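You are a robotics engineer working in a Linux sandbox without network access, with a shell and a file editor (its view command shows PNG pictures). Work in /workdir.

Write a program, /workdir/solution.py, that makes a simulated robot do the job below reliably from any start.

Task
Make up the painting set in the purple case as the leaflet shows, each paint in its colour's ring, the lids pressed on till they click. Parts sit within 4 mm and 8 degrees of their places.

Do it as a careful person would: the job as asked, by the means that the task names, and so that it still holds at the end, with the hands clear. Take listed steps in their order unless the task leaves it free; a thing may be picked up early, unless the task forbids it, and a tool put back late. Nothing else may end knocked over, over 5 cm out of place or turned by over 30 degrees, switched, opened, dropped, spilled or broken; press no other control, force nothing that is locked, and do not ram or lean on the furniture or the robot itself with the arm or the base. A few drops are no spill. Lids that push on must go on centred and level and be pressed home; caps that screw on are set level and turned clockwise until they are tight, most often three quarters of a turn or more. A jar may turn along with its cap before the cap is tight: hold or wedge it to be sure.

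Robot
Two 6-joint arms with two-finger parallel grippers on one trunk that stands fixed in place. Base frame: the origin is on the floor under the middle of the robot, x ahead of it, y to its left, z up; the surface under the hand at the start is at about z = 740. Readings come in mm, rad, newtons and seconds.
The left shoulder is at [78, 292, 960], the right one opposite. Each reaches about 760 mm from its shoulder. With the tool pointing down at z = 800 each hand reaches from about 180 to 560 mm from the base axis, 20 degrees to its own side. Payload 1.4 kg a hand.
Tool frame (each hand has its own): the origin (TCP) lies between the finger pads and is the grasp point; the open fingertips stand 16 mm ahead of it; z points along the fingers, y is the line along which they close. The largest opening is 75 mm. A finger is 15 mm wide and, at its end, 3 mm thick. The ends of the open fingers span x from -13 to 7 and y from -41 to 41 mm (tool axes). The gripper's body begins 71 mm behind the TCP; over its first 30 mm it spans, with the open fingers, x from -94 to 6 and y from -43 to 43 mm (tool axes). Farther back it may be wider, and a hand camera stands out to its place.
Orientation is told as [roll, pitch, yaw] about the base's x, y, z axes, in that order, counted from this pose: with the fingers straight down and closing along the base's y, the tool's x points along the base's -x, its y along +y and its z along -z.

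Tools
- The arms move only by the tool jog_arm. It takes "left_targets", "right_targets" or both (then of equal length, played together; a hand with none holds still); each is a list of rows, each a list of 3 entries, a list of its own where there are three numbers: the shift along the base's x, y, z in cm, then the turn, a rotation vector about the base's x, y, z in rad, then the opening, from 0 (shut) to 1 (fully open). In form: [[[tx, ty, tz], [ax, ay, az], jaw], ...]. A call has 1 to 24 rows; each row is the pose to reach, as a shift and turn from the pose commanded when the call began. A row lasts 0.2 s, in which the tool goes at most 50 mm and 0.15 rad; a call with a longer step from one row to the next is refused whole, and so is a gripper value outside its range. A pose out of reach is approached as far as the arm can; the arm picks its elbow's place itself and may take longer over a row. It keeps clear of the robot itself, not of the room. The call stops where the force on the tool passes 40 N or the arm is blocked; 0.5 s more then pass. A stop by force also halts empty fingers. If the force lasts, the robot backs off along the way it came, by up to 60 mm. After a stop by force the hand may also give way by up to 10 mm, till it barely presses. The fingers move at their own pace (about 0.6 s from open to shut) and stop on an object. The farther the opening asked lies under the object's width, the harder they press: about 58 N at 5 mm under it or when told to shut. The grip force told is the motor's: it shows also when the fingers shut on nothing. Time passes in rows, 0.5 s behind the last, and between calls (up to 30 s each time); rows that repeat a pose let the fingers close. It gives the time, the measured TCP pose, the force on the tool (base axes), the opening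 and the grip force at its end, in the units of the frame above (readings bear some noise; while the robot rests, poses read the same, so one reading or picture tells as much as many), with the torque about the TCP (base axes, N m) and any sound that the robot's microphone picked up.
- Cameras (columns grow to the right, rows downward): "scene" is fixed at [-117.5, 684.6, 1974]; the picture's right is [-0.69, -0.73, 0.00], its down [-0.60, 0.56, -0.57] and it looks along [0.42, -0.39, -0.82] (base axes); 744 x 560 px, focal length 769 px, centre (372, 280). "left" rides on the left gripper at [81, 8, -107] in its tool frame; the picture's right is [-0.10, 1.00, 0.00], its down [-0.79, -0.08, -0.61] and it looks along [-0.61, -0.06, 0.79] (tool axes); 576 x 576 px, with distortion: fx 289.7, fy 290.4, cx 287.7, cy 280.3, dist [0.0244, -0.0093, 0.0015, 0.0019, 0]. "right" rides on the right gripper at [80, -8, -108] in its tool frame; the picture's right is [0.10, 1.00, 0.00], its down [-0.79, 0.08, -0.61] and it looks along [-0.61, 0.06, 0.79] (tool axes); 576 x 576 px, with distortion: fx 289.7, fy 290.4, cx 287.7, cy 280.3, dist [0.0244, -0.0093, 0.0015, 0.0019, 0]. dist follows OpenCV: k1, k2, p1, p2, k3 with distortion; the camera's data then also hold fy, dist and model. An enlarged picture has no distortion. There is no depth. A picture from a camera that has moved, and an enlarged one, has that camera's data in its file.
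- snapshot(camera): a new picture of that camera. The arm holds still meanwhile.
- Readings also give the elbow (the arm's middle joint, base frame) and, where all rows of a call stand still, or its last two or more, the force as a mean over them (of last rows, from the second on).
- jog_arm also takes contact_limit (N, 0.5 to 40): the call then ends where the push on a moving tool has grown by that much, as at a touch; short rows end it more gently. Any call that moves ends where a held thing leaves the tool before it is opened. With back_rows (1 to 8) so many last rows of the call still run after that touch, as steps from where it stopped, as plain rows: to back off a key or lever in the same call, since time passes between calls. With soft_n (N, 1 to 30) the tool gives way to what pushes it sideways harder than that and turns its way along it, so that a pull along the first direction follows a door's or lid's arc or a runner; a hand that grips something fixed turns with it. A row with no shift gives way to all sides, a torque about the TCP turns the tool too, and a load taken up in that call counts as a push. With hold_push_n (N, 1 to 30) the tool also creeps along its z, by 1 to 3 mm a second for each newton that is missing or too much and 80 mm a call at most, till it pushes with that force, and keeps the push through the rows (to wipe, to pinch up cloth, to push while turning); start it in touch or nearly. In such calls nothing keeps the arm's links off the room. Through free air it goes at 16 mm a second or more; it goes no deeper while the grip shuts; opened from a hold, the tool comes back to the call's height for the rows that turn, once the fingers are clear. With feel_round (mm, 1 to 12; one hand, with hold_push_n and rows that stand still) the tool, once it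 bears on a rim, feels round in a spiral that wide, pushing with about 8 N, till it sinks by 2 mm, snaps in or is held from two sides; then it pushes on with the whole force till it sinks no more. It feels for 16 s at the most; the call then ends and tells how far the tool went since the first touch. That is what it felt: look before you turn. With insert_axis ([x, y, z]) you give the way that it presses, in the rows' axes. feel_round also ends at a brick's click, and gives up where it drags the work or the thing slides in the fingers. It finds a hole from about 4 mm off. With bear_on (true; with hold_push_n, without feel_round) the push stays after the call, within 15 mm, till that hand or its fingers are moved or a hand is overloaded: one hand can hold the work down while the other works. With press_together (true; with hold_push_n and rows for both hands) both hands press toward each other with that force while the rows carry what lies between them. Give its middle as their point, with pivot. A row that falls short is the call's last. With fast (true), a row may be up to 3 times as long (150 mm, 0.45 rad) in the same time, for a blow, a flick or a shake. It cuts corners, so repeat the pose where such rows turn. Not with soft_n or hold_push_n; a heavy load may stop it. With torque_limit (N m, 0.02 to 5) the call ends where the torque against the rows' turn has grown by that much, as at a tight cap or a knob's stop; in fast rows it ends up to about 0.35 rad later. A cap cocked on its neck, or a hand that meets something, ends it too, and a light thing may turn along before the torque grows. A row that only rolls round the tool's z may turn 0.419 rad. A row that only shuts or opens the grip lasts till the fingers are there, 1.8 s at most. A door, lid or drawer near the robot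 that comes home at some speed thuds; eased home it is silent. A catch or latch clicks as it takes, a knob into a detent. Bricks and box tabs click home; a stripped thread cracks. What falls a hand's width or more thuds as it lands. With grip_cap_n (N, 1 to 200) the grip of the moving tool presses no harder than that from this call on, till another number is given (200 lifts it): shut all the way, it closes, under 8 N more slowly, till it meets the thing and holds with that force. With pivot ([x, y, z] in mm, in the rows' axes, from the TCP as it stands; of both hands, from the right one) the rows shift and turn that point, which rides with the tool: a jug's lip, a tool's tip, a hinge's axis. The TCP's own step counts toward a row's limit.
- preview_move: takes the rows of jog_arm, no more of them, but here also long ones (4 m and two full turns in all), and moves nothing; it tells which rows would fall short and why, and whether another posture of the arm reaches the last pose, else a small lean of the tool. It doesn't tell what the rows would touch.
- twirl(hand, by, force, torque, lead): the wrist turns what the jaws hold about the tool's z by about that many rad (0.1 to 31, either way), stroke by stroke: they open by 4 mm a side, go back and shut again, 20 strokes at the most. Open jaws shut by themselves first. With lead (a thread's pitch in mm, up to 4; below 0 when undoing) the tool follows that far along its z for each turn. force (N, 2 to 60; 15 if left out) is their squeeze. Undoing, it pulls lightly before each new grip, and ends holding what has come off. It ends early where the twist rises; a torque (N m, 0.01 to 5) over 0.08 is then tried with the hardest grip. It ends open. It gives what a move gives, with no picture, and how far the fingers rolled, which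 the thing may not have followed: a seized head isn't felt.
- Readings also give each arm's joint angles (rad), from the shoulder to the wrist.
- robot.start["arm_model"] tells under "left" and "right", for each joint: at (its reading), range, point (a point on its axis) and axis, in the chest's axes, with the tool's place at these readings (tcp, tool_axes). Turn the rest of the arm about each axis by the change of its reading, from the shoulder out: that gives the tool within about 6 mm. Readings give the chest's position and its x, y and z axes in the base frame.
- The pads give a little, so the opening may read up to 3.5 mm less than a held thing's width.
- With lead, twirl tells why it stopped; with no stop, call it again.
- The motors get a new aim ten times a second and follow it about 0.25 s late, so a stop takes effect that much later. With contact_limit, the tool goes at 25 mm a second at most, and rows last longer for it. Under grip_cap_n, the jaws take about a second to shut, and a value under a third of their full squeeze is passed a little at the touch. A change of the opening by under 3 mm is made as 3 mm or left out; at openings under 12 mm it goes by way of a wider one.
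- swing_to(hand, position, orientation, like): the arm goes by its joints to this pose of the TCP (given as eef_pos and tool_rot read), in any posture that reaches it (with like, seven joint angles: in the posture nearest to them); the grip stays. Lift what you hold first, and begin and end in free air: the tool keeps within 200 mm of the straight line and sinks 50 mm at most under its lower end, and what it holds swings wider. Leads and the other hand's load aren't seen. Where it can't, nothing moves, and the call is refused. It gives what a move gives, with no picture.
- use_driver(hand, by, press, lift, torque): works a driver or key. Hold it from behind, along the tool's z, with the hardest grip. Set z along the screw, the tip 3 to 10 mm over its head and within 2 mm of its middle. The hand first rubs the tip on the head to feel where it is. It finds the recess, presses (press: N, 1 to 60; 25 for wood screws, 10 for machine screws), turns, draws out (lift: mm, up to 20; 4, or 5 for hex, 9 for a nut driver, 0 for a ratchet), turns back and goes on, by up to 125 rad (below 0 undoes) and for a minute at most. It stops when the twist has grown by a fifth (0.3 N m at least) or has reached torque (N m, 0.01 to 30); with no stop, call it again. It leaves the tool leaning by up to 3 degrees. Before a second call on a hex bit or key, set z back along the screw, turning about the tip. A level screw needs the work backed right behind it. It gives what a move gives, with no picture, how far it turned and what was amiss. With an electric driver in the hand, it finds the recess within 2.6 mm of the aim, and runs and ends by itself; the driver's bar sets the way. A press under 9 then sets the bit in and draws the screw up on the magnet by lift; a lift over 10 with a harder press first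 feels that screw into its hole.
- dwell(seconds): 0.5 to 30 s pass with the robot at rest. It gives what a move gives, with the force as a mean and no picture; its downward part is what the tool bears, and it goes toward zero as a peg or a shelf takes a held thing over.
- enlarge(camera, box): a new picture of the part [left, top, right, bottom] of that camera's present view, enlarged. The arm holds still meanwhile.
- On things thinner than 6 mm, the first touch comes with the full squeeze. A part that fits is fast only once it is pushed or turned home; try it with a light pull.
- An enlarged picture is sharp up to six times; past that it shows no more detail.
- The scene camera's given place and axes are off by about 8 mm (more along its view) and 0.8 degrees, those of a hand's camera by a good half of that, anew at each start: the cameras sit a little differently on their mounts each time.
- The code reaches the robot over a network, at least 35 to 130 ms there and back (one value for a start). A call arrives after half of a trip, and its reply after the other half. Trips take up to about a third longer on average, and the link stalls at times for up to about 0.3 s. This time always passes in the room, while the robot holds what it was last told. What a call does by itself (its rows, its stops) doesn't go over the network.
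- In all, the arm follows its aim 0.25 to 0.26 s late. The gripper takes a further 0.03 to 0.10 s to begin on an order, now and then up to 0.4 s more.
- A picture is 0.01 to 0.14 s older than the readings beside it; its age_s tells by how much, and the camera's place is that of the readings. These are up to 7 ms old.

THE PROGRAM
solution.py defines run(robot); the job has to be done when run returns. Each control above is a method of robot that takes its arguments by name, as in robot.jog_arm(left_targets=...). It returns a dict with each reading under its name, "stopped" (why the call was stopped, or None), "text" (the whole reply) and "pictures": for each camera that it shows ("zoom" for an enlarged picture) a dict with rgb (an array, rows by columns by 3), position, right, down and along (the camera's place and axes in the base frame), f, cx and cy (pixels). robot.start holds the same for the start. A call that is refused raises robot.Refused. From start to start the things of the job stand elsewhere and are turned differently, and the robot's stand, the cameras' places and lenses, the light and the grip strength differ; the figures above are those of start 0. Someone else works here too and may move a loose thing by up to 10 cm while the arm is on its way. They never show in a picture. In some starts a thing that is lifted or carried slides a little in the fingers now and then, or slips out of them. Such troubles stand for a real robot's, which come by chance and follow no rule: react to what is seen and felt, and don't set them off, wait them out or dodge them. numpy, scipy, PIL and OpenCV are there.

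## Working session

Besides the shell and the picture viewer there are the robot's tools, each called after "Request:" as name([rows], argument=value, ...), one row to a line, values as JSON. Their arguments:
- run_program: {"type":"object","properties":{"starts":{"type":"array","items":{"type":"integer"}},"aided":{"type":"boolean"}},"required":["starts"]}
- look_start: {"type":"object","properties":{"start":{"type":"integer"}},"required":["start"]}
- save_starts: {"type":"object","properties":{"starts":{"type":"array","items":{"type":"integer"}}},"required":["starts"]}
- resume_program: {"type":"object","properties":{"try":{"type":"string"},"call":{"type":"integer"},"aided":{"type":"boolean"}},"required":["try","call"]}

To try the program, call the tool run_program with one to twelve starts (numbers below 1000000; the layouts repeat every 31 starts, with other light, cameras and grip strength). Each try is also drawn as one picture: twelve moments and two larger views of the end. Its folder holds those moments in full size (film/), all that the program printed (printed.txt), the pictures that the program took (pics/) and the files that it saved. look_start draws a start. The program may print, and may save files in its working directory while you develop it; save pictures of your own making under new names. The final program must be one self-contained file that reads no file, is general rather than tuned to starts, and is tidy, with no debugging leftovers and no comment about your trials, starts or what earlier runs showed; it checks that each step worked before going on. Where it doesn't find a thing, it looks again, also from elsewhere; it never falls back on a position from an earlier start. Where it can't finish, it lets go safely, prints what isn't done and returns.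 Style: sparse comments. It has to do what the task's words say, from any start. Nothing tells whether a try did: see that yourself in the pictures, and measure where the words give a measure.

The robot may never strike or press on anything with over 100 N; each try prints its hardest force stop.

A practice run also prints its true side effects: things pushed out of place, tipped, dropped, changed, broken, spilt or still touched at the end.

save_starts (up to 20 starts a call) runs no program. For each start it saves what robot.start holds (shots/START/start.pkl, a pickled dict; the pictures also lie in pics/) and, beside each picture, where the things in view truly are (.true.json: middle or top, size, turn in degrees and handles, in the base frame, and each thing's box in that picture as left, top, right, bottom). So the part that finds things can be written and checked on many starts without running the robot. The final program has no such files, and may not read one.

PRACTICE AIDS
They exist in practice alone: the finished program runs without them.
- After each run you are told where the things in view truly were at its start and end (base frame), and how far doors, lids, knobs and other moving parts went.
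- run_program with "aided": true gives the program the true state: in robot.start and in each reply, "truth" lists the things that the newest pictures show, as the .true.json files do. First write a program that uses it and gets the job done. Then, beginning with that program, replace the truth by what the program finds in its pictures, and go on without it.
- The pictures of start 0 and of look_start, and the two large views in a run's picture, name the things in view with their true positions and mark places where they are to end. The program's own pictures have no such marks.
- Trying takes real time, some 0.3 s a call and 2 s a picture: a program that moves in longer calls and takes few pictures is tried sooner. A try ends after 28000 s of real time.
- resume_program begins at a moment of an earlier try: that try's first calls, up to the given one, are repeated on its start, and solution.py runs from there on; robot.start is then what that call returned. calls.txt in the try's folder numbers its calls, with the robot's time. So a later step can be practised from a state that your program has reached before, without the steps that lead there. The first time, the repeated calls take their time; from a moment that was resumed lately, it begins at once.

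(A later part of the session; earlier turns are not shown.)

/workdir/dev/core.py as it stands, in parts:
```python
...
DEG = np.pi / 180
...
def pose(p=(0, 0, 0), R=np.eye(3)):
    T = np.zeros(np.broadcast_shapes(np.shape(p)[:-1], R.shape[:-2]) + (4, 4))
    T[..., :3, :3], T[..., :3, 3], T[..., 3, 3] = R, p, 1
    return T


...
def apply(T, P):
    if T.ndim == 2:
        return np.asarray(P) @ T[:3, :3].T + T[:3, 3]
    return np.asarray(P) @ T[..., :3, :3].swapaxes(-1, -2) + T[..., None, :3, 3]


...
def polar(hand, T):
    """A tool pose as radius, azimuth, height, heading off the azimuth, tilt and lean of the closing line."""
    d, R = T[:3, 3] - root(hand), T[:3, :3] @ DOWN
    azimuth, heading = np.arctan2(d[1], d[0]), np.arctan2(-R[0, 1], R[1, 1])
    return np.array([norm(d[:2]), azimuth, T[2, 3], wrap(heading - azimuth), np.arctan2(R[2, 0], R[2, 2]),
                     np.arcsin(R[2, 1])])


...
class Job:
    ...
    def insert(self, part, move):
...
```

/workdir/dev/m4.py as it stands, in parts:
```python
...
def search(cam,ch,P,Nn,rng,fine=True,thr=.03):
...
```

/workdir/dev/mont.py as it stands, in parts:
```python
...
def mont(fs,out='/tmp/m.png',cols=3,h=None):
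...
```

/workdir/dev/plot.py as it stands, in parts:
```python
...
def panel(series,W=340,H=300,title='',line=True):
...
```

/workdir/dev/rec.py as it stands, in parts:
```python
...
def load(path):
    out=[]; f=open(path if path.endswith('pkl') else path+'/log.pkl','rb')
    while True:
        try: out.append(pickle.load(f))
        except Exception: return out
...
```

Request:
run_program(starts=[21,4], aided=true)

```text
start 21: the program ran to its end; ended at 12 s after 113 calls; force stops 0; side effects: none; picture: runs/017_start21/film.png
truly, at the start (base frame, mm): painting set case middle [434.0, -19.0, 749.0], turned -177.0 degrees; chunky plaster star middle [571.0, 231.0, 749.0], turned 16.0 degrees; chunky plaster butterfly middle [190.0, -71.0, 749.0], turned 55.0 degrees; chunky plaster daisy middle [444.0, 310.0, 752.0], turned 95.0 degrees; chunky plaster frog middle [409.0, 431.0, 749.0], turned -10.0 degrees; chunky plaster heart middle [217.0, 99.0, 749.0], turned 165.0 degrees; chunky plaster paw middle [423.0, 170.0, 752.0], turned -33.0 degrees; red paint pot middle [391.0, -207.0, 755.0], turned -129.0 degrees; yellow paint pot middle [590.0, -313.0, 755.0], turned 106.0 degrees; green paint pot middle [272.0, -244.0, 755.0], turned -168.0 degrees; blue paint pot middle [404.0, -320.0, 755.0], turned 19.0 degrees; pink paint pot middle [558.0, -406.0, 755.0], turned -152.0 degrees; chunky paint brush middle [212.0, 283.0, 757.0], turned -165.0 degrees; chunky paint brush middle [255.0, 295.0, 757.0], turned -165.0 degrees; paint pot lid middle [399.0, -380.0, 746.0], turned 66.0 degrees; paint pot lid middle [204.0, -163.0, 746.0], turned -36.0 degrees
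truly, at the end (base frame, mm): painting set case middle [434.0, -19.0, 749.0], turned -177.0 degrees; chunky plaster star middle [571.0, 231.0, 749.0], turned 16.0 degrees; chunky plaster butterfly middle [190.0, -71.0, 749.0], turned 55.0 degrees; chunky plaster daisy middle [444.0, 310.0, 752.0], turned 95.0 degrees; chunky plaster frog middle [409.0, 431.0, 749.0], turned -10.0 degrees; chunky plaster heart middle [217.0, 99.0, 749.0], turned 165.0 degrees; chunky plaster paw middle [423.0, 170.0, 752.0], turned -33.0 degrees; red paint pot middle [391.0, -207.0, 755.0], turned -129.0 degrees; yellow paint pot middle [590.0, -313.0, 755.0], turned 106.0 degrees; green paint pot middle [272.0, -244.0, 755.0], turned -168.0 degrees; blue paint pot middle [404.0, -320.0, 755.0], turned 19.0 degrees; pink paint pot middle [558.0, -406.0, 755.0], turned -152.0 degrees; chunky paint brush middle [212.0, 283.0, 757.0], turned -165.0 degrees; chunky paint brush middle [255.0, 295.0, 757.0], turned -165.0 degrees; paint pot lid middle [399.0, -380.0, 746.0], turned 66.0 degrees; paint pot lid middle [204.0, -163.0, 746.0], turned -36.0 degrees
[113] clock 6.70

start 4: the program ran to its end; ended at 11 s after 113 calls; force stops 0; side effects: none; picture: runs/017_start4/film.png
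truly, at the start (base frame, mm): painting set case middle [531.0, 75.0, 749.0], turned -92.0 degrees; chunky plaster star middle [596.0, 575.0, 749.0], turned 2.0 degrees; chunky plaster butterfly middle [729.0, 412.0, 749.0], turned 43.0 degrees; chunky plaster daisy middle [483.0, 547.0, 749.0], turned -4.0 degrees; chunky plaster frog middle [696.0, 324.0, 749.0], turned -116.0 degrees; chunky plaster heart middle [489.0, 372.0, 752.0], turned 106.0 degrees; chunky plaster paw middle [537.0, 468.0, 752.0], turned 14.0 degrees; red paint pot middle [718.0, 120.0, 755.0], turned -160.0 degrees; yellow paint pot middle [381.0, -121.0, 755.0], turned 91.0 degrees; green paint pot middle [707.0, -78.0, 755.0], turned 162.0 degrees; blue paint pot middle [379.0, -342.0, 755.0], turned 143.0 degrees; pink paint pot middle [426.0, -243.0, 755.0], turned 120.0 degrees; chunky paint brush middle [366.0, 358.0, 757.0], turned 173.0 degrees; chunky paint brush middle [410.0, 353.0, 757.0], turned 173.0 degrees; paint pot lid middle [708.0, -255.0, 746.0], turned -46.0 degrees; paint pot lid middle [663.0, -347.0, 746.0], turned -161.0 degrees
truly, at the end (base frame, mm): painting set case middle [531.0, 75.0, 749.0], turned -92.0 degrees; chunky plaster star middle [596.0, 575.0, 749.0], turned 2.0 degrees; chunky plaster butterfly middle [729.0, 412.0, 749.0], turned 43.0 degrees; chunky plaster daisy middle [483.0, 547.0, 749.0], turned -4.0 degrees; chunky plaster frog middle [696.0, 324.0, 749.0], turned -116.0 degrees; chunky plaster heart middle [489.0, 372.0, 752.0], turned 106.0 degrees; chunky plaster paw middle [537.0, 468.0, 752.0], turned 14.0 degrees; red paint pot middle [718.0, 120.0, 755.0], turned -160.0 degrees; yellow paint pot middle [381.0, -121.0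, 755.0], turned 91.0 degrees; green paint pot middle [707.0, -78.0, 755.0], turned 162.0 degrees; blue paint pot middle [379.0, -342.0, 755.0], turned 143.0 degrees; pink paint pot middle [426.0, -243.0, 755.0], turned 120.0 degrees; chunky paint brush middle [366.0, 358.0, 757.0], turned 173.0 degrees; chunky paint brush middle [410.0, 353.0, 757.0], turned 173.0 degrees; paint pot lid middle [708.0, -255.0, 746.0], turned -46.0 degrees; paint pot lid middle [663.0, -347.0, 746.0], turned -161.0 degrees
[113] clock 5.30
```

```bash
cd /workdir; cat > dev/k2.py <<'E'
import sys,re,collections; sys.path.insert(0,'/workdir/dev')
from rp import *; from plot import panel
h='right'; D=[]; why=collections.Counter()
for d in glob.glob('/workdir/runs/017*'):
  for l in load(d):
    if l.get('tag')!='keep': continue
    m=re.search(r'\(row (\d+): ([^;]*)',l['text']); why[m and m[2]]+=1
    if m and 'body' in m[2] and int(m[1])>1: D.append((pose((3,0,0))@l['Ts'][int(m[1])-1],d[-1]))
print(why)
Ts=np.array([d[0] for d in D]); pickle.dump(Ts,open('/tmp/keep.pkl','wb'))
A=apply(Ts,np.array([[-44,0,-100.],[80,-8,-108]])); yaw=np.array([polar(h,T)[3]+polar(h,T)[1] for T in Ts])/DEG; tilt=np.array([polar(h,T)[4] for T in Ts])/DEG
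G=[tilt<5,(tilt>5)&(tilt<22),tilt>22]; S=[np.array([d[1]==c for d in D]) for c in '14']
mont([panel([(a[g],b[g]) for g in gs],W=520,H=380,line=False,title=t) for a,b,t,gs in ((yaw,A[:,0,0],'yaw,axis',G),(A[:,0,2],A[:,0,0],'z,axis',G),(A[:,0,1],A[:,0,0],'y,axis',S),(yaw,A[:,1,0],'yaw,cam',G),(A[:,1,2],A[:,1,0],'z,cam',G),(A[:,1,1],A[:,1,0],'y,cam',G))],cols=3)
E
python3 dev/k2.py
```

```text
Counter({"the arm would meet the robot's body": 193, None: 25, 'joint 6 at its end (1 is at the shoulder)': 1, 'the arm would meet the other arm': 1})
```

View /tmp/m.png

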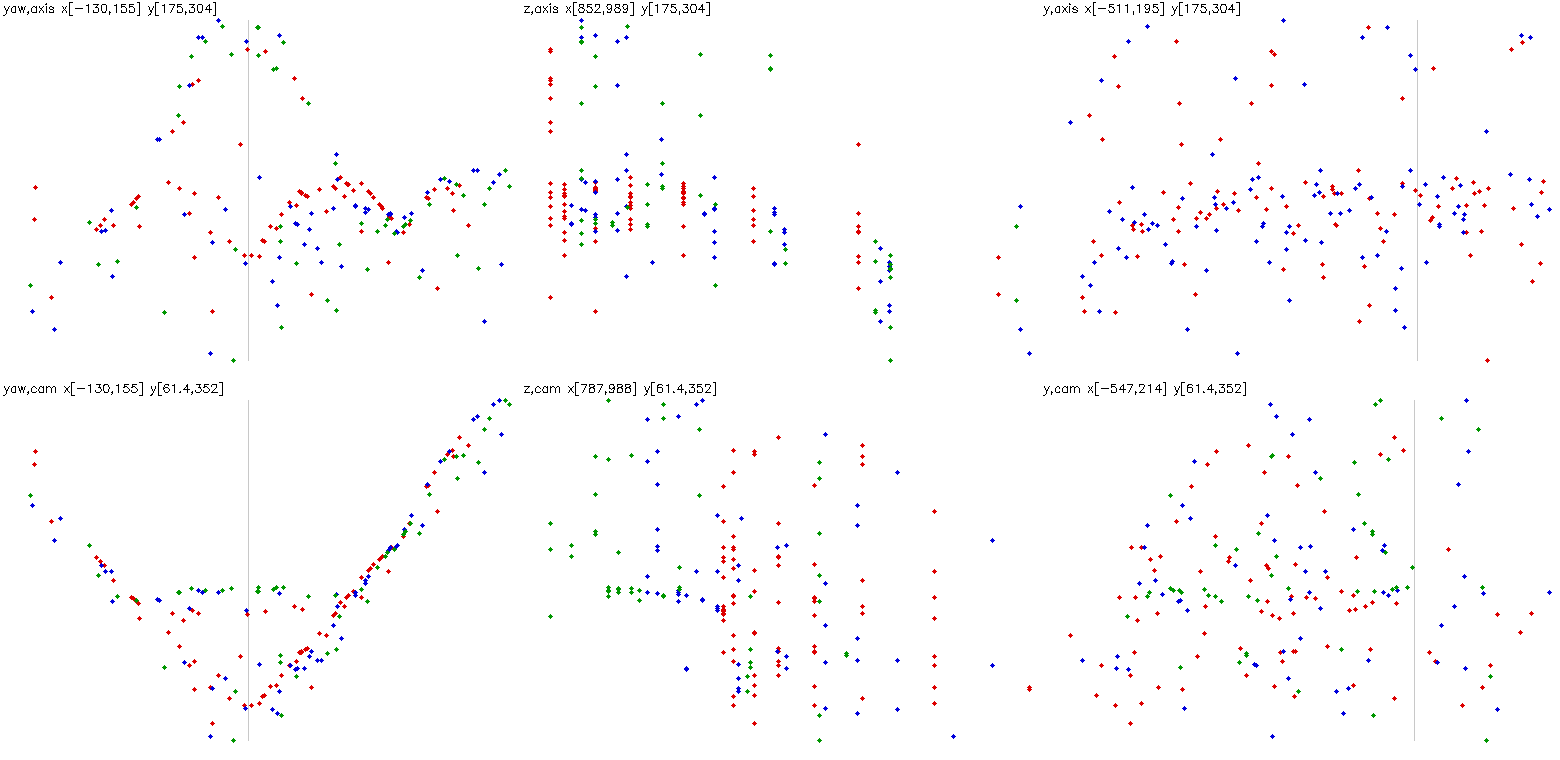

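```bash
cd /workdir && cat > dev/k3.py <<'E'
import sys; sys.path.insert(0,'/workdir/dev')
from rp import *
Ts=pickle.load(open('/tmp/keep.pkl','rb')); Ts=Ts[(abs(Ts[:,1,3])<400)&(Ts[:,2,3]<850)]
def marg(x,Ts):
    P=np.array([[x[0]+sx*x[1],sy*x[2],z] for sx in(-1,1) for sy in(-1,1) for z in (x[3],x[4])])
    body=apply(Ts,P)[...,0].min(1)-170
    c=apply(Ts,np.array([[80,0,-108.]]))[:,0]
    cam=np.maximum(c[:,0]-x[5],(c[:,2]-x[6])*4)
    return np.minimum(body,cam),body<cam
r=least_squares(lambda x:marg(x,Ts)[0],[-44,42,52,-60,-100,190,865],loss='soft_l1'); print(r.x)
m,b=marg(r.x,Ts); print(np.percentile(m,[0,5,25,50,75,95,100]))
for T,e,k in zip(Ts,m,b):
    if abs(e)>4: p=polar('right',T); print(T[:3,3],round((p[1]+p[3])/DEG),round(p[4]/DEG),round(e,1),k,apply(T,[80,0,-108]))
E
python3 dev/k3.py
```

```text
[-43.   43.   54.4 -66.9 -66.9 187.5 860. ]
[-51.  -26.4  -5.1   0.1   2.5   5.1  38.6]
[ 207.  -260.3  840. ] 83 0 -17.0 True [ 197.3 -339.7  948. ]
[183.   84.4 840. ] -23 0 -7.9 True [109.2 115.2 948. ]
[205.5   7.4 840. ] 43 19 -17.5 True [124.4 -68.1 916.1]
[ 195.  -284.2  775. ] -18 0 8.4 True [ 118.8 -259.8  883. ]
[ 255.  -397.6  810. ] -127 0 -10.2 True [ 303.1 -333.7  918. ]
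[229.5 171.4 790. ] 140 27 -11.0 True [321.6  93.9 849.9]
[228.  144.7 765. ] 53 10 -10.0 False [168.9  67.1 857.5]
[219.  -72.7 840. ] 112 0 -34.0 True [ 249.4 -146.7  948. ]
[241.5  -7.2 752. ] 153 27 5.5 True [348.5 -62.1 811.9]
[ 249.  -227.2  840. ] 19 40 20.6 True [ 125.4 -269.8  871.3]
[ 229.5 -220.4  756. ] 67 27 -5.1 False [ 182.4 -331.1  815.9]
[193.5 -17.6 840. ] 19 27 -23.2 True [ 80.  -57.5 899.9]
[ 219.  -127.1  790. ] 128 40 -8.1 True [ 298.9 -230.6  821.3]
[ 255.  -136.7  810. ] 122 0 -6.4 True [ 296.8 -204.9  918. ]
[205.5 -19.7 840. ] 137 27 -35.5 True [ 293.  -102.3  899.9]
[253.5 132.3 775. ] 149 19 4.3 True [348.2  74.8 851.1]
[ 247.5 -308.6  765. ] 52 19 -8.1 False [ 179.4 -396.   841.1]
[ 223.5 -193.2  810. ] -8 27 16.2 True [ 104.2 -177.3  869.9]
[ 219.  -338.8  810. ] -80 0 -4.6 True [ 205.5 -260.   918. ]
[289.5 -75.6 765. ] -30 19 6.1 False [193.6 -20.1 841.1]
[ 235.5 -234.7  790. ] 6 19 24.4 False [ 125.3 -246.6  866.1]
[211.5 -53.7 840. ] 124 27 -29.5 True [ 278.6 -153.6  899.9]
[ 207.  -284.4  840. ] -65 0 -12.2 True [ 172.9 -212.   948. ]
[ 237.  -345.4  756. ] 54 40 -26.9 False [ 160.5 -451.4  787.3]
[213.   -8.6 840. ] 52 40 -26.3 True [ 132.4 -111.5  871.3]
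[ 211.5 -318.3  840. ] 103 19 -25.3 True [ 237.2 -426.1  916.1]
[219.    2.4 775. ] 55 0 4.6 True [172.7 -62.9 883. ]
[ 219.  -390.4  840. ] -78 40 -13.2 True [ 191.7 -262.6  871.3]
[229.5  52.6 765. ] 64 19 -7.2 False [180.3 -46.6 841.1]
[195.   79.5 840. ] -35 0 -6.4 True [129.6 125.7 948. ]
[222.  49. 752.] 63 10 -9.4 False [178.  -38.1 844.5]
[225.  -62.1 752. ] 67 0 5.0 True [ 193.5 -135.7  860. ]
[235.5 108.  775. ] 143 27 -4.2 True [331.7  35.7 834.9]
[ 211.5 -190.9  840. ] 71 27 -19.9 True [ 172.  -304.6  899.9]
[180.  162.5 840. ] 14 10 -14.5 True [ 85.4 138.7 932.5]
[ 277.5 -239.5  775. ] 36 27 -7.6 False [ 179.9 -309.9  834.9]
[ 258.  -199.2  765. ] -35 10 -9.4 False [ 178.1 -143.3  857.5]
[ 210. -102.  840.] 140 10 -51.0 True [ 285.  -164.4  932.5]
[ 213.  -343.6  840. ] -5 0 38.6 True [ 133.3 -337.1  948. ]
[ 253.5 -228.3  775. ] 52 27 -8.9 False [ 178.6 -322.5  834.9]
[205.5 -85.6 840. ] 55 19 -21.6 True [ 142.1 -176.5  916.1]
[211.5 147.4 810. ] 33 19 -6.3 True [118.5  87.2 886.1]
[ 205.5 -131.4  840. ] 102 27 -27.2 True [ 230.  -249.2  899.9]
[ 211.5 -348.1  840. ] -89 27 -13.3 True [ 209.9 -227.8  899.9]
[ 277.5 -346.7  752. ] 36 27 -7.6 False [ 179.9 -417.   811.9]
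[ 255.  -166.4  756. ] 110 0 4.2 True [ 282.6 -241.5  864. ]
[ 223.5 -218.9  790. ] -14 19 19.3 True [ 116.  -192.3  866.1]
[ 270.  -353.9  765. ] -1 10 -10.0 False [ 172.5 -352.1  857.5]
[ 207.  -391.8  840. ] 67 0 -13.1 True [ 175.8 -465.5  948. ]
[217.5 183.4 810. ] 28 27 -5.1 True [111.7 126.1 869.9]
[ 321.  -215.5  790. ] -10 40 4.9 False [ 192.4 -192.4  821.3]
[181.5 102.3 840. ] -9 27 -27.0 True [ 62.7 121.2 899.9]
[187.5 -72.6 840. ] 17 19 -19.4 True [  81.6 -105.4  916.1]
[ 234.  -152.8  810. ] 150 10 -26.5 True [ 318.8 -201.   902.5]
[ 255.  -208.6  810. ] 131 0 -12.3 True [ 307.1 -269.2  918. ]
```

```bash
cd /workdir && ls && wc -l src/*.py dev/*.py && cat src/10_base.py src/15_shapes.py src/20_view.py
```

```text
dev
pics
runs
shots
solution.py
src
start0
   123 src/10_base.py
    30 src/15_shapes.py
   139 src/20_view.py
   145 src/30_case.py
    75 src/35_gripper.py
   313 src/36_parts.py
   144 src/40_arm.py
   139 src/50_rig.py
   150 src/55_world.py
   186 src/57_plan.py
   110 src/60_sight.py
   254 src/70_job.py
    10 dev/build.py
    27 dev/c1.py
    15 dev/c2.py
    48 dev/c3.py
    46 dev/c4.py
    16 dev/c5.py
    27 dev/c6.py
    41 dev/c7.py
    22 dev/cam.py
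    12 dev/cl.py
     8 dev/common.py
  1826 dev/core.py
     8 dev/d1.py
    39 dev/drv.py
    22 dev/e1.py
    69 dev/e2.py
    31 dev/e3.py
    14 dev/e4.py
    37 dev/f1.py
    12 dev/g1.py
    18 dev/head.py
    24 dev/k1.py
    13 dev/k2.py
    13 dev/k3.py
    39 dev/kin.py
    31 dev/l1.py
    22 dev/l2.py
    32 dev/l3.py
    27 dev/l4.py
    15 dev/l5.py
    17 dev/l6.py
    18 dev/l7.py
    10 dev/m1.py
    56 dev/m2.py
    10 dev/m3.py
    64 dev/m4.py
    54 dev/m5.py
    14 dev/mkshapes.py
    13 dev/mont.py
    28 dev/p1.py
    34 dev/p2.py
    17 dev/p3.py
    51 dev/p4.py
    16 dev/p5.py
    12 dev/plot.py
    10 dev/pp.py
    31 dev/q1.py
    21 dev/rec.py
    25 dev/rp.py
     4 dev/tail.py
     8 dev/tm.py
    11 dev/tr.py
  4896 total
import copy
import itertools

import numpy as np
import cv2
from scipy.optimize import least_squares
from scipy.spatial.transform import Rotation

TABLE = 740.0
SIDE = {"left": 1.0, "right": -1.0}
DOWN = np.diag([-1.0, 1.0, -1.0])
DEG = np.pi / 180
UP = np.array([0.0, 0.0, 1.0])


def turn(axis, a):
    R = np.zeros(np.shape(a) + (3, 3))
    i, j = (axis + 1) % 3, (axis + 2) % 3
    R[..., axis, axis] = 1
    R[..., i, i] = R[..., j, j] = np.cos(a)
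    R[..., j, i], R[..., i, j] = np.sin(a), -np.sin(a)
    return R


def rx(a):
    return turn(0, a)


def ry(a):
    return turn(1, a)


def rz(a):
    return turn(2, a)


def expm(v):
    return cv2.Rodrigues(np.asarray(v, float))[0]


def logm(R):
    return Rotation.from_matrix(R).as_rotvec()


def vec(*parts):
    return np.stack(np.broadcast_arrays(*parts), -1).astype(float)


def pose(p=(0, 0, 0), R=np.eye(3)):
    T = np.zeros(np.broadcast_shapes(np.shape(p)[:-1], R.shape[:-2]) + (4, 4))
    T[..., :3, :3], T[..., :3, 3], T[..., 3, 3] = R, p, 1
    return T


def flat(x, y, yaw=0.0, z=TABLE):
    return pose(vec(x, y, z), rz(yaw))


def raised(T, dz):
    return pose(vec(0, 0, dz)) @ T


def inv(T):
    R = T[..., :3, :3].swapaxes(-1, -2)
    return pose(-(R @ T[..., :3, 3:])[..., 0], R)


def apply(T, P):
    if T.ndim == 2:
        return np.asarray(P) @ T[:3, :3].T + T[:3, 3]
    return np.asarray(P) @ T[..., :3, :3].swapaxes(-1, -2) + T[..., None, :3, 3]


def nudged(T, x):
    """T shifted by x[:3] and turned about its own origin by x[3:], both in the outer frame."""
    return pose(T[:3, 3] + x[:3], expm(x[3:]) @ T[:3, :3])


def between(A, B):
    return np.r_[B[:3, 3] - A[:3, 3], logm(B[:3, :3] @ A[:3, :3].T)]


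def yaw_of(T):
    return np.arctan2(T[..., 1, 0] - T[..., 0, 1], T[..., 0, 0] + T[..., 1, 1])


def wrap(a, period=2 * np.pi):
    return (a + period / 2) % period - period / 2


def norm(v):
    return np.linalg.norm(v, axis=-1)


def unit(v):
    return v / (norm(v)[..., None] + 1e-12)


def lifted(P, z):
    return np.c_[P, np.broadcast_to(z, len(P))]


def circle(r, n=48):
    a = np.arange(n) * 2 * np.pi / n
    return r * np.c_[np.cos(a), np.sin(a)]


def resample(P, step):
    Q = np.r_[P, P[:1]]
    s = np.r_[0, np.cumsum(norm(np.diff(Q, axis=0)))]
    t = np.linspace(0, s[-1], int(round(s[-1] / step)), endpoint=False)
    return np.c_[np.interp(t, s, Q[:, 0]), np.interp(t, s, Q[:, 1])]


def outward(P):
    t = unit(np.roll(P, -1, 0) - np.roll(P, 1, 0))
    return np.c_[t[:, 1], -t[:, 0]]


def outline(text):
    return np.array(text.split(), float).reshape(-1, 2) / 10


# Outlines about their middles, as x y pairs in tenths of a millimetre.
POCKETS = {
    "star": """-4 234 -13 230 -20 223 -60 154 -87 125 -123 106 -206 88 -222 77 -224 72 -224 63 -215 45 -165 -11
        -146 -46 -140 -85 -146 -169 -142 -184 -135 -191 -131 -192 -121 -191 -37 -159 2 -153 41 -160 109 -191
        124 -194 134 -193 142 -187 147 -168 139 -88 144 -49 165 -9 221 55 224 64 223 74 217 82 208 86 130
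        103 90 123 62 151 18 224 6 232""",
    "butterfly": """233 187 221 196 198 206 168 210 153 210 120 200 67 172 27 175 17 173 6 164 -16 130 -24 124 -33 120
        -43 120 -47 122 -71 147 -80 152 -90 154 -100 152 -124 135 -129 133 -198 141 -238 133 -263 117 -278
        97 -287 74 -290 49 -288 35 -274 -3 -242 -41 -208 -62 -156 -78 -152 -81 -150 -85 -151 -90 -179 -126
        -184 -140 -186 -154 -184 -174 -178 -193 -169 -206 -152 -224 -140 -232 -121 -239 -96 -240 -81 -236
        -41 -217 3 -169 16 -160 34 -152 64 -152 112 -165 152 -167 181 -161 210 -142 226 -117 231 -103 229
        -68 225 -59 212 -43 186 -29 179 -23 179 -18 182 -14 211 6 234 32 239 41 259 87 263 132 262 141 250
        169""",
    "daisy": """116 197 88 208 63 209 54 206 7 177 -3 176 -54 207 -64 208 -89 207 -103 204 -121 194 -132 185 -145
        169 -153 146 -150 96 -152 87 -160 81 -196 65 -215 48 -223 30 -228 16 -228 -14 -221 -38 -206 -58 -198
        -64 -157 -83 -154 -86 -151 -96 -153 -146 -151 -155 -137 -182 -118 -198 -90 -209 -60 -209 -46 -204 -9
        -179 1 -176 10 -180 52 -207 86 -209 96 -207 119 -197 144 -172 154 -144 150 -89 157 -83 198 -64 216
        -47 227 -19 228 11 227 21 220 40 211 51 196 64 159 80 152 87 150 96 151 151 149 161 139 178 125 192""",
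    "frog": """261 8 252 31 244 44 179 106 139 181 132 188 116 199 82 209 58 208 48 205 4 181 -5 178 -15 177 -48
        188 -70 199 -104 204 -119 200 -127 195 -156 167 -161 159 -174 111 -183 93 -239 43 -248 32 -261 4
        -264 -35 -256 -69 -236 -104 -208 -132 -174 -154 -124 -175 -94 -181 -15 -187 50 -183 104 -174 156
        -157 196 -136 231 -108 248 -83 259 -61 264 -36 264 -11""",
    "heart": """-82 270 -116 262 -157 243 -192 215 -218 185 -241 146 -256 104 -264 65 -265 15 -256 -45 -239 -97 -212
        -156 -183 -203 -150 -240 -113 -274 -81 -289 -42 -293 16 -278 87 -240 156 -191 216 -138 250 -95 275
        -46 289 8 291 62 286 97 273 135 248 166 228 181 171 201 81 206 2 257 -42 269""",
    "paw": """-64 251 -81 241 -91 230 -109 184 -128 148 -194 95 -201 88 -214 61 -218 46 -221 12 -216 -28 -206 -77
        -191 -119 -170 -153 -136 -189 -115 -204 -75 -224 -46 -232 8 -236 53 -230 91 -217 124 -195 141 -177
        170 -130 184 -104 218 -5 221 30 218 50 213 64 205 76 158 135 134 200 126 212 105 226 86 231 61 232
        27 222 18 222 -6 240 -15 245 -54 252""",
}


def given_pose(picture):
    u, _, vt = np.linalg.svd(np.array([picture["right"], picture["down"], picture["along"]]).T)
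    return pose(picture["position"], u @ vt)


class View:
    """An undistorted picture. Camera poses are given apart from it, as frame-from-camera."""

    def __init__(self, picture, name=None, light=5.4):
        self.name, self.rgb, self.given = name, picture["rgb"], given_pose(picture)
        self.f = picture["f"]
        self.centre = np.array([picture["cx"], picture["cy"]]) - 0.5
        self.size = np.array(self.rgb.shape[1::-1])
        self.smooth = cv2.GaussianBlur(self.rgb.astype(np.float32), (0, 0), 0.8)
        self.log = np.log(self.smooth + 10)
        self.hidden = np.zeros(self.rgb.shape[:2], np.uint8)
        some = self.log[::4, ::4]
        table = some[table_green(some) & (some.mean(-1) > 4.3)]
        self.light = np.percentile(table.mean(1), 65) + 0.28 if len(table) > 1500 else light
        self.white = self.light + np.array([0.04, 0.017, -0.057])

    def project(self, cam, P):
        v = (np.asarray(P) - cam[:3, 3]) @ cam[:3, :3]
        return self.f * v[..., :2] / np.maximum(v[..., 2:], 1e-3) + self.centre

    def rays(self, cam, u):
        u = np.asarray(u, float)
        return np.concatenate([(u - self.centre) / self.f, np.ones(u.shape[:-1] + (1,))], -1) @ cam[:3, :3].T

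    def ground(self, cam, u, z):
        d = self.rays(cam, u)
        return cam[:3, 3] + d * (z - cam[2, 3]) / np.minimum(d[..., 2:], -1e-3)

    def plan_view(self, cam, z, low, high, step):
        """The log colours on a level grid (rows along y), where they show, and the grid's points."""
        X, Y = np.meshgrid(np.arange(low[0], high[0], step), np.arange(low[1], high[1], step))
        P = vec(X, Y, z)
        u = self.project(cam, P)
        return sample(self.log, u), self.shows(u), P

    def shows(self, u, margin=2):
        ok = ((u > margin) & (u < self.size - 1 - margin)).all(-1)
        i = np.where(ok[..., None], u, 0).astype(int)
        return ok & (self.hidden[i[..., 1], i[..., 0]] == 0)

    def hide(self, u, grow=0, mask=None):
        mask = self.hidden if mask is None else mask
        hull = cv2.convexHull(np.clip(u, -9000, 9000).round().astype(np.int32))
        cv2.fillConvexPoly(mask, hull, 1)
        if grow:
            cv2.polylines(mask, [hull], True, 1, int(2 * grow) + 1)

    def slopes(self, cam, P, n):
        """How far points move along the picture normals n per unit of their own shift."""
        v = (P - cam[:3, 3]) @ cam[:3, :3]
        g = np.c_[n, -(n * v[:, :2]).sum(1) / v[:, 2]] * self.f / v[:, 2:]
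        return g @ cam[:3, :3].T

    def normals(self, cam, P, along, across):
        u = self.project(cam, P)
        t = unit(self.project(cam, P + 0.1 * along) - u)
        n = np.c_[t[:, 1], -t[:, 0]]
        side = ((self.project(cam, P + 0.1 * across) - u) * n).sum(1)
        return u, n * np.where(side < 0, -1, 1)[:, None]


def sample(image, u):
    u = np.clip(u, -1e4, 1e4).astype(np.float32)
    return cv2.remap(image, u[..., 0], u[..., 1], cv2.INTER_LINEAR, borderMode=cv2.BORDER_REPLICATE)


def peak(g, k):
    i = np.arange(len(k))
    k = np.clip(k, 1, g.shape[1] - 2)
    a, b, c = g[i, k - 1], g[i, k], g[i, k + 1]
    return k + np.clip(0.5 * (a - c) / np.minimum(a - 2 * b + c, -1e-9), -1, 1)


def scan(view, u, n, reach, measure):
    """Along each normal, the place where a measure of the log colour rises most.

    Gives its offset in pixels, its strength and the log colours before and behind it."""
    s = np.arange(-reach - 3, reach + 3.1, 0.5)
    line, beside = u[:, None] + s[None, :, None] * n[:, None], 1.3 * n[:, None, ::-1] * [1, -1]
    values = sum(sample(view.smooth, line + k * beside) for k in (-1, 0, 1)) / 3
    logs = np.log(values + 10)
    level = measure(logs)
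    step = (level[:, 6:] - level[:, :-6])[:, 3:-3]
    k = (step * (1 - 0.35 * (s[6:-6] / reach) ** 2)).argmax(1)
    i = np.arange(len(k))
    sharp = norm(values[:, 2:] - values[:, :-2])
    near = abs(np.arange(sharp.shape[1]) - (k + 5)[:, None]) <= 3
    at = peak(sharp, (sharp * near).argmax(1))
    return s[0] + 0.5 * (at + 1), step[i, k], logs[i, k], logs[i, k + 12]


def ridges(view, u, n, reach, most=4):
    """Along each normal, the offsets of the sharpest changes of colour, with weights from 0 to 1."""
    s = np.arange(-reach - 1, reach + 1.1, 0.5)
    line, beside = u[:, None] + s[None, :, None] * n[:, None], 1.3 * n[:, None, ::-1] * [1, -1]
    values = sum(sample(view.smooth, line + k * beside) for k in (-1, 0, 1)) / 3
    sharp = norm(values[:, 2:] - values[:, :-2])
    tops = np.pad((sharp[:, 1:-1] > sharp[:, 2:]) & (sharp[:, 1:-1] >= sharp[:, :-2]), ((0, 0), (1, 1))) * sharp
    order = np.argsort(-tops, 1)[:, :most]
    strength = np.take_along_axis(tops, order, 1)
    offsets = s[0] + 0.5 * (vec(*[peak(sharp, k) for k in order.T]) + 1)
    return offsets, strength ** 2 / (strength ** 2 + 6 ** 2)


def chroma(logs):
    return logs - logs.mean(-1, keepdims=True)


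def greenness(logs):
    return logs[..., 1] - (logs[..., 0] + logs[..., 2]) / 2


def table_green(logs):
    return (abs(greenness(logs) - 0.18) < 0.09) & (logs[..., 1] > logs[..., 0])


def purpleness(logs):
    return np.minimum(logs[..., 0], logs[..., 2]) - logs[..., 1]


def robust_step(J, r, prior, pull, scale):
    """One reweighted least-squares step for J x = r, with a prior that pulls toward x = pull."""
    w = 1 / (1 + (r / (4 * scale)) ** 2)
    for _ in range(5):
        H = J.T @ (J * w[:, None]) / scale ** 2
        x = np.linalg.solve(H + prior, J.T @ (w * r) / scale ** 2 + prior @ pull)
        w = 1 / (1 + ((r - J @ x) / (1.5 * scale)) ** 2) ** 2
    return x, H, r - J @ x


def stiffness(mm, deg):
    return np.diag(1 / np.r_[np.broadcast_to(mm, 3), np.broadcast_to(deg, 3) * DEG] ** 2)
```

```bash
cd /workdir && cat src/30_case.py src/35_gripper.py
```

```text
# The case in its own frame: x along the row of rings, y toward it, z from the table.
FLOOR, FOAM, RING, RIM = 8.0, 16.0, 16.3, 17.6
FIGURES = {"star": (-68, 3), "butterfly": (0, 3), "daisy": (68, 3),
           "frog": (-68, -61), "heart": (0, -61), "paw": (68, -61)}
PAINTS = {"red": (-112, 68), "yellow": (-56, 68), "green": (0, 68), "blue": (56, 68), "pink": (112, 68)}
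SLOTS = {"slot 1": (-128, -28), "slot 2": (128, -28)}
COLOURS = {"red": (205, 50, 45), "yellow": (225, 185, 40), "green": (60, 155, 75), "blue": (60, 125, 195),
           "pink": (235, 130, 155), "wood": (170, 130, 75), "foam": (100, 55, 125), "handle": (210, 65, 85), "white": (200, 200, 200)}
TINT = {k: chroma(np.log(np.add(c, 10.0))) for k, c in COLOURS.items()}


def slot_outline():
    a = np.linspace(0, np.pi / 2, 5)
    quarter = np.r_[np.c_[15 + 6 * np.cos(a), 11 + 6 * np.sin(a)], [[5.75, 17], [5.75, 63.7]]]
    half = np.r_[quarter, quarter[::-1] * [-1, 1]]
    return np.r_[half, -half]


class CaseModel:
    GRID = 0.25

    def __init__(self):
        self.holes = {k: outline(POCKETS[k]) + c for k, c in FIGURES.items()}
        self.holes.update({k: slot_outline() + c for k, c in SLOTS.items()})
        self.holes.update({k: circle(15.7) + c for k, c in PAINTS.items()})
        cut = np.zeros((int(216 / self.GRID), int(328 / self.GRID)), np.uint8)
        for P in self.holes.values():
            cv2.fillPoly(cut, [np.round(self.cell(P) * 16).astype(np.int32)], 1, shift=4)
        self.inside = cv2.distanceTransform(cut, cv2.DIST_L2, 5) * self.GRID
        self.lips = {k: (resample(P, 2.5), outward(resample(P, 2.5))) for k, P in self.holes.items()}

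    def cell(self, P):
        return (P[..., :2] + [164, 108]) / self.GRID - 0.5

    def depth_in_hole(self, P):
        return sample(self.inside, self.cell(P).reshape(-1, P.shape[-2], 2)).reshape(P.shape[:-1])

    def purple(self, P, eye):
        """Whether the foam is what shows at the points P of its top, seen from eye."""
        below = P + (P - eye) * (FOAM - FLOOR) / (eye[2] - FOAM)
        ok = (abs(P[..., :2]) < [154, 98]).all(-1)
        ok &= (self.depth_in_hole(P) == 0) | (self.depth_in_hole(below) == 0)
        for c in PAINTS.values():
            ok &= abs(norm(P[..., :2] - c) - 19) > 3
        return ok

    def edges(self, eye, filled):
        """The foam's borders that show from eye: points, directions into the foam, colours beyond."""
        parts = [(lifted(circle(22, 40) + c, RING), circle(1, 40), k) for k, c in PAINTS.items()]
        for axis, half, length in ((0, 154, 98), (1, 98, 154)):
            for sign in (-1, 1):
                P = np.zeros((length // 2, 2))
                P[:, axis], P[:, 1 - axis] = sign * half, np.linspace(4 - length, length - 4, len(P))
                N = np.zeros_like(P)
                N[:, axis] = -sign
                parts.append((lifted(P, RIM if eye[axis] * sign > half else FOAM), N, "wood"))
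        for name, (P, N) in self.lips.items():
            if name in filled or name in PAINTS:
                continue
            far = ((P - eye[:2]) * N).sum(1) > 0
            z = np.where(far, FLOOR, FOAM)
            other = lifted(P, z) + (lifted(P, z) - eye) * ((FOAM + FLOOR - 2 * z) / (z - eye[2]))[:, None]
            ok = self.depth_in_hole(other - lifted(N, 0)) > 1
            parts.append((lifted(P, z)[ok], N[ok], "wood"))
        return (np.concatenate([p[0] for p in parts]), lifted(np.concatenate([p[1] for p in parts]), 0),
                np.concatenate([np.tile(TINT[p[2]], (len(p[0]), 1)) for p in parts]))


CASE = CaseModel()


def align_case_roughly(view, cam, prior):
    """Brings the camera's pose in the case's frame near by matching blurred maps of purple."""
    seen = np.clip((purpleness(view.log) - 0.12) / 0.16, 0, 1).astype(np.float32)
    first = cam
    X, Y = np.meshgrid(np.arange(-210, 211, 3.0), np.arange(-156, 157, 3.0))
    P = np.stack([X, Y, np.full_like(X, FOAM)], -1)
    for blur in (7, 7, 7, 4, 4, 4, 4, 2.5, 2.5, 2.5, 1.5, 1.5):
        u = view.project(cam, P)
        ok = view.shows(u).astype(np.float32)
        if ok.sum() < 300:
            break
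        cover = cv2.GaussianBlur(ok, (0, 0), blur) + 1e-3
        have, want = [cv2.GaussianBlur(m * ok, (0, 0), blur) / cover
                      for m in (sample(seen, u), CASE.purple(P, cam[:3, 3]).astype(np.float32))]
        gy, gx = np.gradient((have + want) / 2, 3.0)
        use = (ok > 0) & (cover > 0.5)
        d = P[use] - cam[:3, 3]
        g = np.c_[gx[use], gy[use], -(gx[use] * d[:, 0] + gy[use] * d[:, 1]) / d[:, 2]]
        x = robust_step(np.c_[g, np.cross(d, g)], (have - want)[use], prior * blur ** 2,
                        between(cam, first), 0.2)[0]
        cam = nudged(cam, x)
    return cam


def align_case(view, cam, prior, filled=(), reaches=(9, 6, 4, 3), start=None):
    """Fits the camera's pose in the case's frame to the foam's borders.

    Gives the pose, its information matrix, and the count and share of the border points that agree."""
    first, H, good, share = cam, np.zeros((6, 6)), 0, 0.0
    cam = cam if start is None else start
    for reach in reaches:
        P, N, beyond = CASE.edges(cam[:3, 3], filled)
        u, n = view.normals(cam, P, np.cross(UP, N), N)
        shown = view.shows(u) & view.shows(u + 3 * n) & view.shows(u - 3 * n)
        if shown.sum() < 20:
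            return cam, H, 0, 0.0
        P, u, n, beyond = P[shown], u[shown], n[shown], beyond[shown]
        change = unit(TINT["foam"] - beyond)
        offset, strength, before, behind = scan(view, u, n, reach, lambda c: (c * change[:, None]).sum(2))
        ok = (strength > 0.1) & (purpleness(behind) > 0.08)
        ok &= (unit(chroma(before)) * unit(beyond)).sum(1) > 0.3
        if ok.sum() < 20:
            return cam, H, 0, 0.0
        g = view.slopes(cam, P[ok], n[ok])
        x, H, r = robust_step(-np.c_[g, np.cross(P[ok] - cam[:3, 3], g)], offset[ok], prior,
                              between(cam, first), max(0.6, reach / 5))
        cam = nudged(cam, x)
        good = int((abs(r) < 1).sum())
        share = good / shown.sum()
    return cam, H / 4, good, share


def find_case(view, cam):
    """Searches the whole table; gives the case's pose or None."""
    logs, shown, P = view.plan_view(cam, TABLE + FOAM, (0, -700), (1000, 700), 5.0)
    seen = np.where(shown, np.where(purpleness(logs) > 0.2, 1, -1), 0).astype(np.float32)
    grid = vec(*np.meshgrid(np.arange(-210, 211, 5.0), np.arange(-210, 211, 5.0)), FOAM)
    guesses = []
    for yaw in np.arange(0, 360, 6) * DEG:
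        Q = grid @ rz(yaw)
        template = np.where(CASE.purple(Q, np.array([0, 0, 1e6])), 1, -0.3 * (abs(Q[..., :2]) < [180, 124]).all(-1))
        score = cv2.filter2D(seen, -1, template.astype(np.float32), borderType=cv2.BORDER_CONSTANT)
        guesses.append((score.max(), *P.reshape(-1, 3)[score.argmax(), :2], yaw))
    best, most = None, 0
    for _, x, y, yaw in sorted(guesses, reverse=True)[:2]:
        for case in (flat(x, y, yaw), flat(x, y, yaw + np.pi)):
            eye = align_case_roughly(view, inv(case) @ cam, stiffness(40, 3))
            eye, _, good, share = align_case(view, eye, stiffness(15, 1), reaches=(4, 3, 2))
            if good > max(most, 100) and share > 0.35:
                middle = view.ground(cam, view.project(eye, np.array([[0, 0, FOAM], [100, 0, FOAM]])), TABLE + FOAM)
                best, most = flat(*middle[0, :2], np.arctan2(*(middle[1] - middle[0])[1::-1])), good
    return best


# A finger's corners in the tool frame, with y counted outward from its pad.
FINGER_BACK = np.array([[5.7, 2.7, 16.0], [5.7, 7.0, -10.5], [5.7, 24.3, -51.5]])
FINGER_PAD = np.array([[5.3, 0.2, 16.5], [-6.5, 0.1, 16.2], [-18.5, 0.1, 2.5], [-46, 1.9, -27.5]])


def on_finger(P, side, opening):
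    return (np.asarray(P, float) + [0, opening / 2, 0]) * [1, side, 1]


def along_line(corners, step):
    s = np.r_[0, np.cumsum(norm(np.diff(corners, axis=0)))]
    t = np.linspace(0, s[-1], int(s[-1] / step) + 2)
    return vec(*[np.interp(t, s, c) for c in corners.T])


def hide_gripper(view, mount, margin):
    view.hidden[:] = 0
    grow = margin * view.f / 130
    tip = np.r_[FINGER_BACK[:2], FINGER_PAD[:3]]
    base = np.r_[FINGER_BACK[1:], FINGER_PAD[2:], [[5.7, 28, -64], [-70, 2, -58], [5.7, 0, -64]]]
    for side in (-1, 1):
        for P in (tip, base):
            view.hide(view.project(mount, on_finger(P, side, view.opening)), grow)
    view.hide(view.project(mount, [[x, y, z] for y in (-66, 66) for x, z in ((6, -53), (10, -125))]), grow)


def align_fingers(view, mount, reaches):
    """Fits the camera's pose in the tool frame to the fingers' outlines; gives it and its information matrix."""
    parts = []
    for side in (-1, 1):
        for line, inward in ((FINGER_BACK, (0, -1, 0)), (FINGER_PAD, (0, 1, 0)),
                             (np.array([[5.5, 0.9, 16.4], [5.5, 1.9, 16.4]]), (0, 0, -1))):
            P = on_finger(along_line(line, 1.5 if len(line) > 2 else 0.2), side, view.opening)
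            P = P[1:-1][(P[1:-1, 2] > -40) & (P[1:-1, 0] > -36)]
            parts.append((P, unit(np.gradient(P, axis=0)), np.tile(np.multiply(inward, [1, side, 1]), (len(P), 1))))
    P, along, inward = [np.concatenate(p) for p in zip(*parts)]
    first, H = mount, None
    for reach in reaches:
        u, n = view.normals(mount, P, along, inward)
        offset, strength, _, behind = scan(view, u, n, reach, lambda c: -np.minimum(c.max(2), 4.7))
        ok = (strength > 0.2) & (abs(chroma(behind)).max(1) < 0.2)
        if ok.sum() < 40:
            return first, None
        g = view.slopes(mount, P[ok], n[ok])
        x, H, r = robust_step(-np.c_[g, np.cross(P[ok] - mount[:3, 3], g)], offset[ok], stiffness(4, 0.4),
                              between(mount, first), max(0.5, reach / 5))
        mount = nudged(mount, x)
    return mount, H / 6 if (abs(r) < 1).sum() > 0.45 * len(P) else None


def hide_arm(view, cam, frames):
    ball = np.r_[np.eye(3), -np.eye(3), unit(np.indices((2, 2, 2)).reshape(3, -1).T - 0.5)]
    joints = list(frames[:5, :3, 3]) + list(apply(frames[5], [[-44, 0, -70], [0, 0, -20]]))
    for A, B in zip(joints, joints[1:]):
        P = np.r_[A + 55 * ball, B + 55 * ball]
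        if ((P - cam[:3, 3]) @ cam[:3, 2]).min() > 30:
            view.hide(view.project(cam, P))


def hand_points(mount):
    """Points on the hand's outside, and for each the way it goes along y as the fingers open."""
    finger = [along_line(line, step) for line, step in (
        (np.r_[FINGER_BACK, [[5.7, 28, -64]]], 6), (np.array([[5.7, 0, 16.3], [5.7, 0, -40]]), 8),
        (np.array([[5.7, 2.7, 16.3], [-7, 2.7, 16.3], [-19, 5, 2.5], [-72, 20, -56]]), 6),
        (np.array([[5.7, 0, 16.3], [-7, 0, 16.3], [-19, 0, 2.5], [-72, 2, -56]]), 8))]
    finger = np.concatenate(finger)
    body = [along_line(np.array([[x, -45, z], [x, 45, z]]), 15) for x, z in ((7, -56), (7, -100), (-94, -71))]
    body.append(np.array([[-85, y, z] for y in (-35, 35) for z in (-120, -180, -240)]))
    camera = [apply(mount, along_line(np.array([[-14, -10, z], [14, -10, z]]), 7)) for z in (1, -10, -22)]
    camera.append(apply(mount, [[x, 12, z] for x in (-14, 14) for z in (1, -22)]))
    fixed = np.concatenate(body + camera)
    return (np.r_[finger, finger * [1, -1, 1], fixed],
            np.r_[np.ones(len(finger)), -np.ones(len(finger)), np.zeros(len(fixed))])
```

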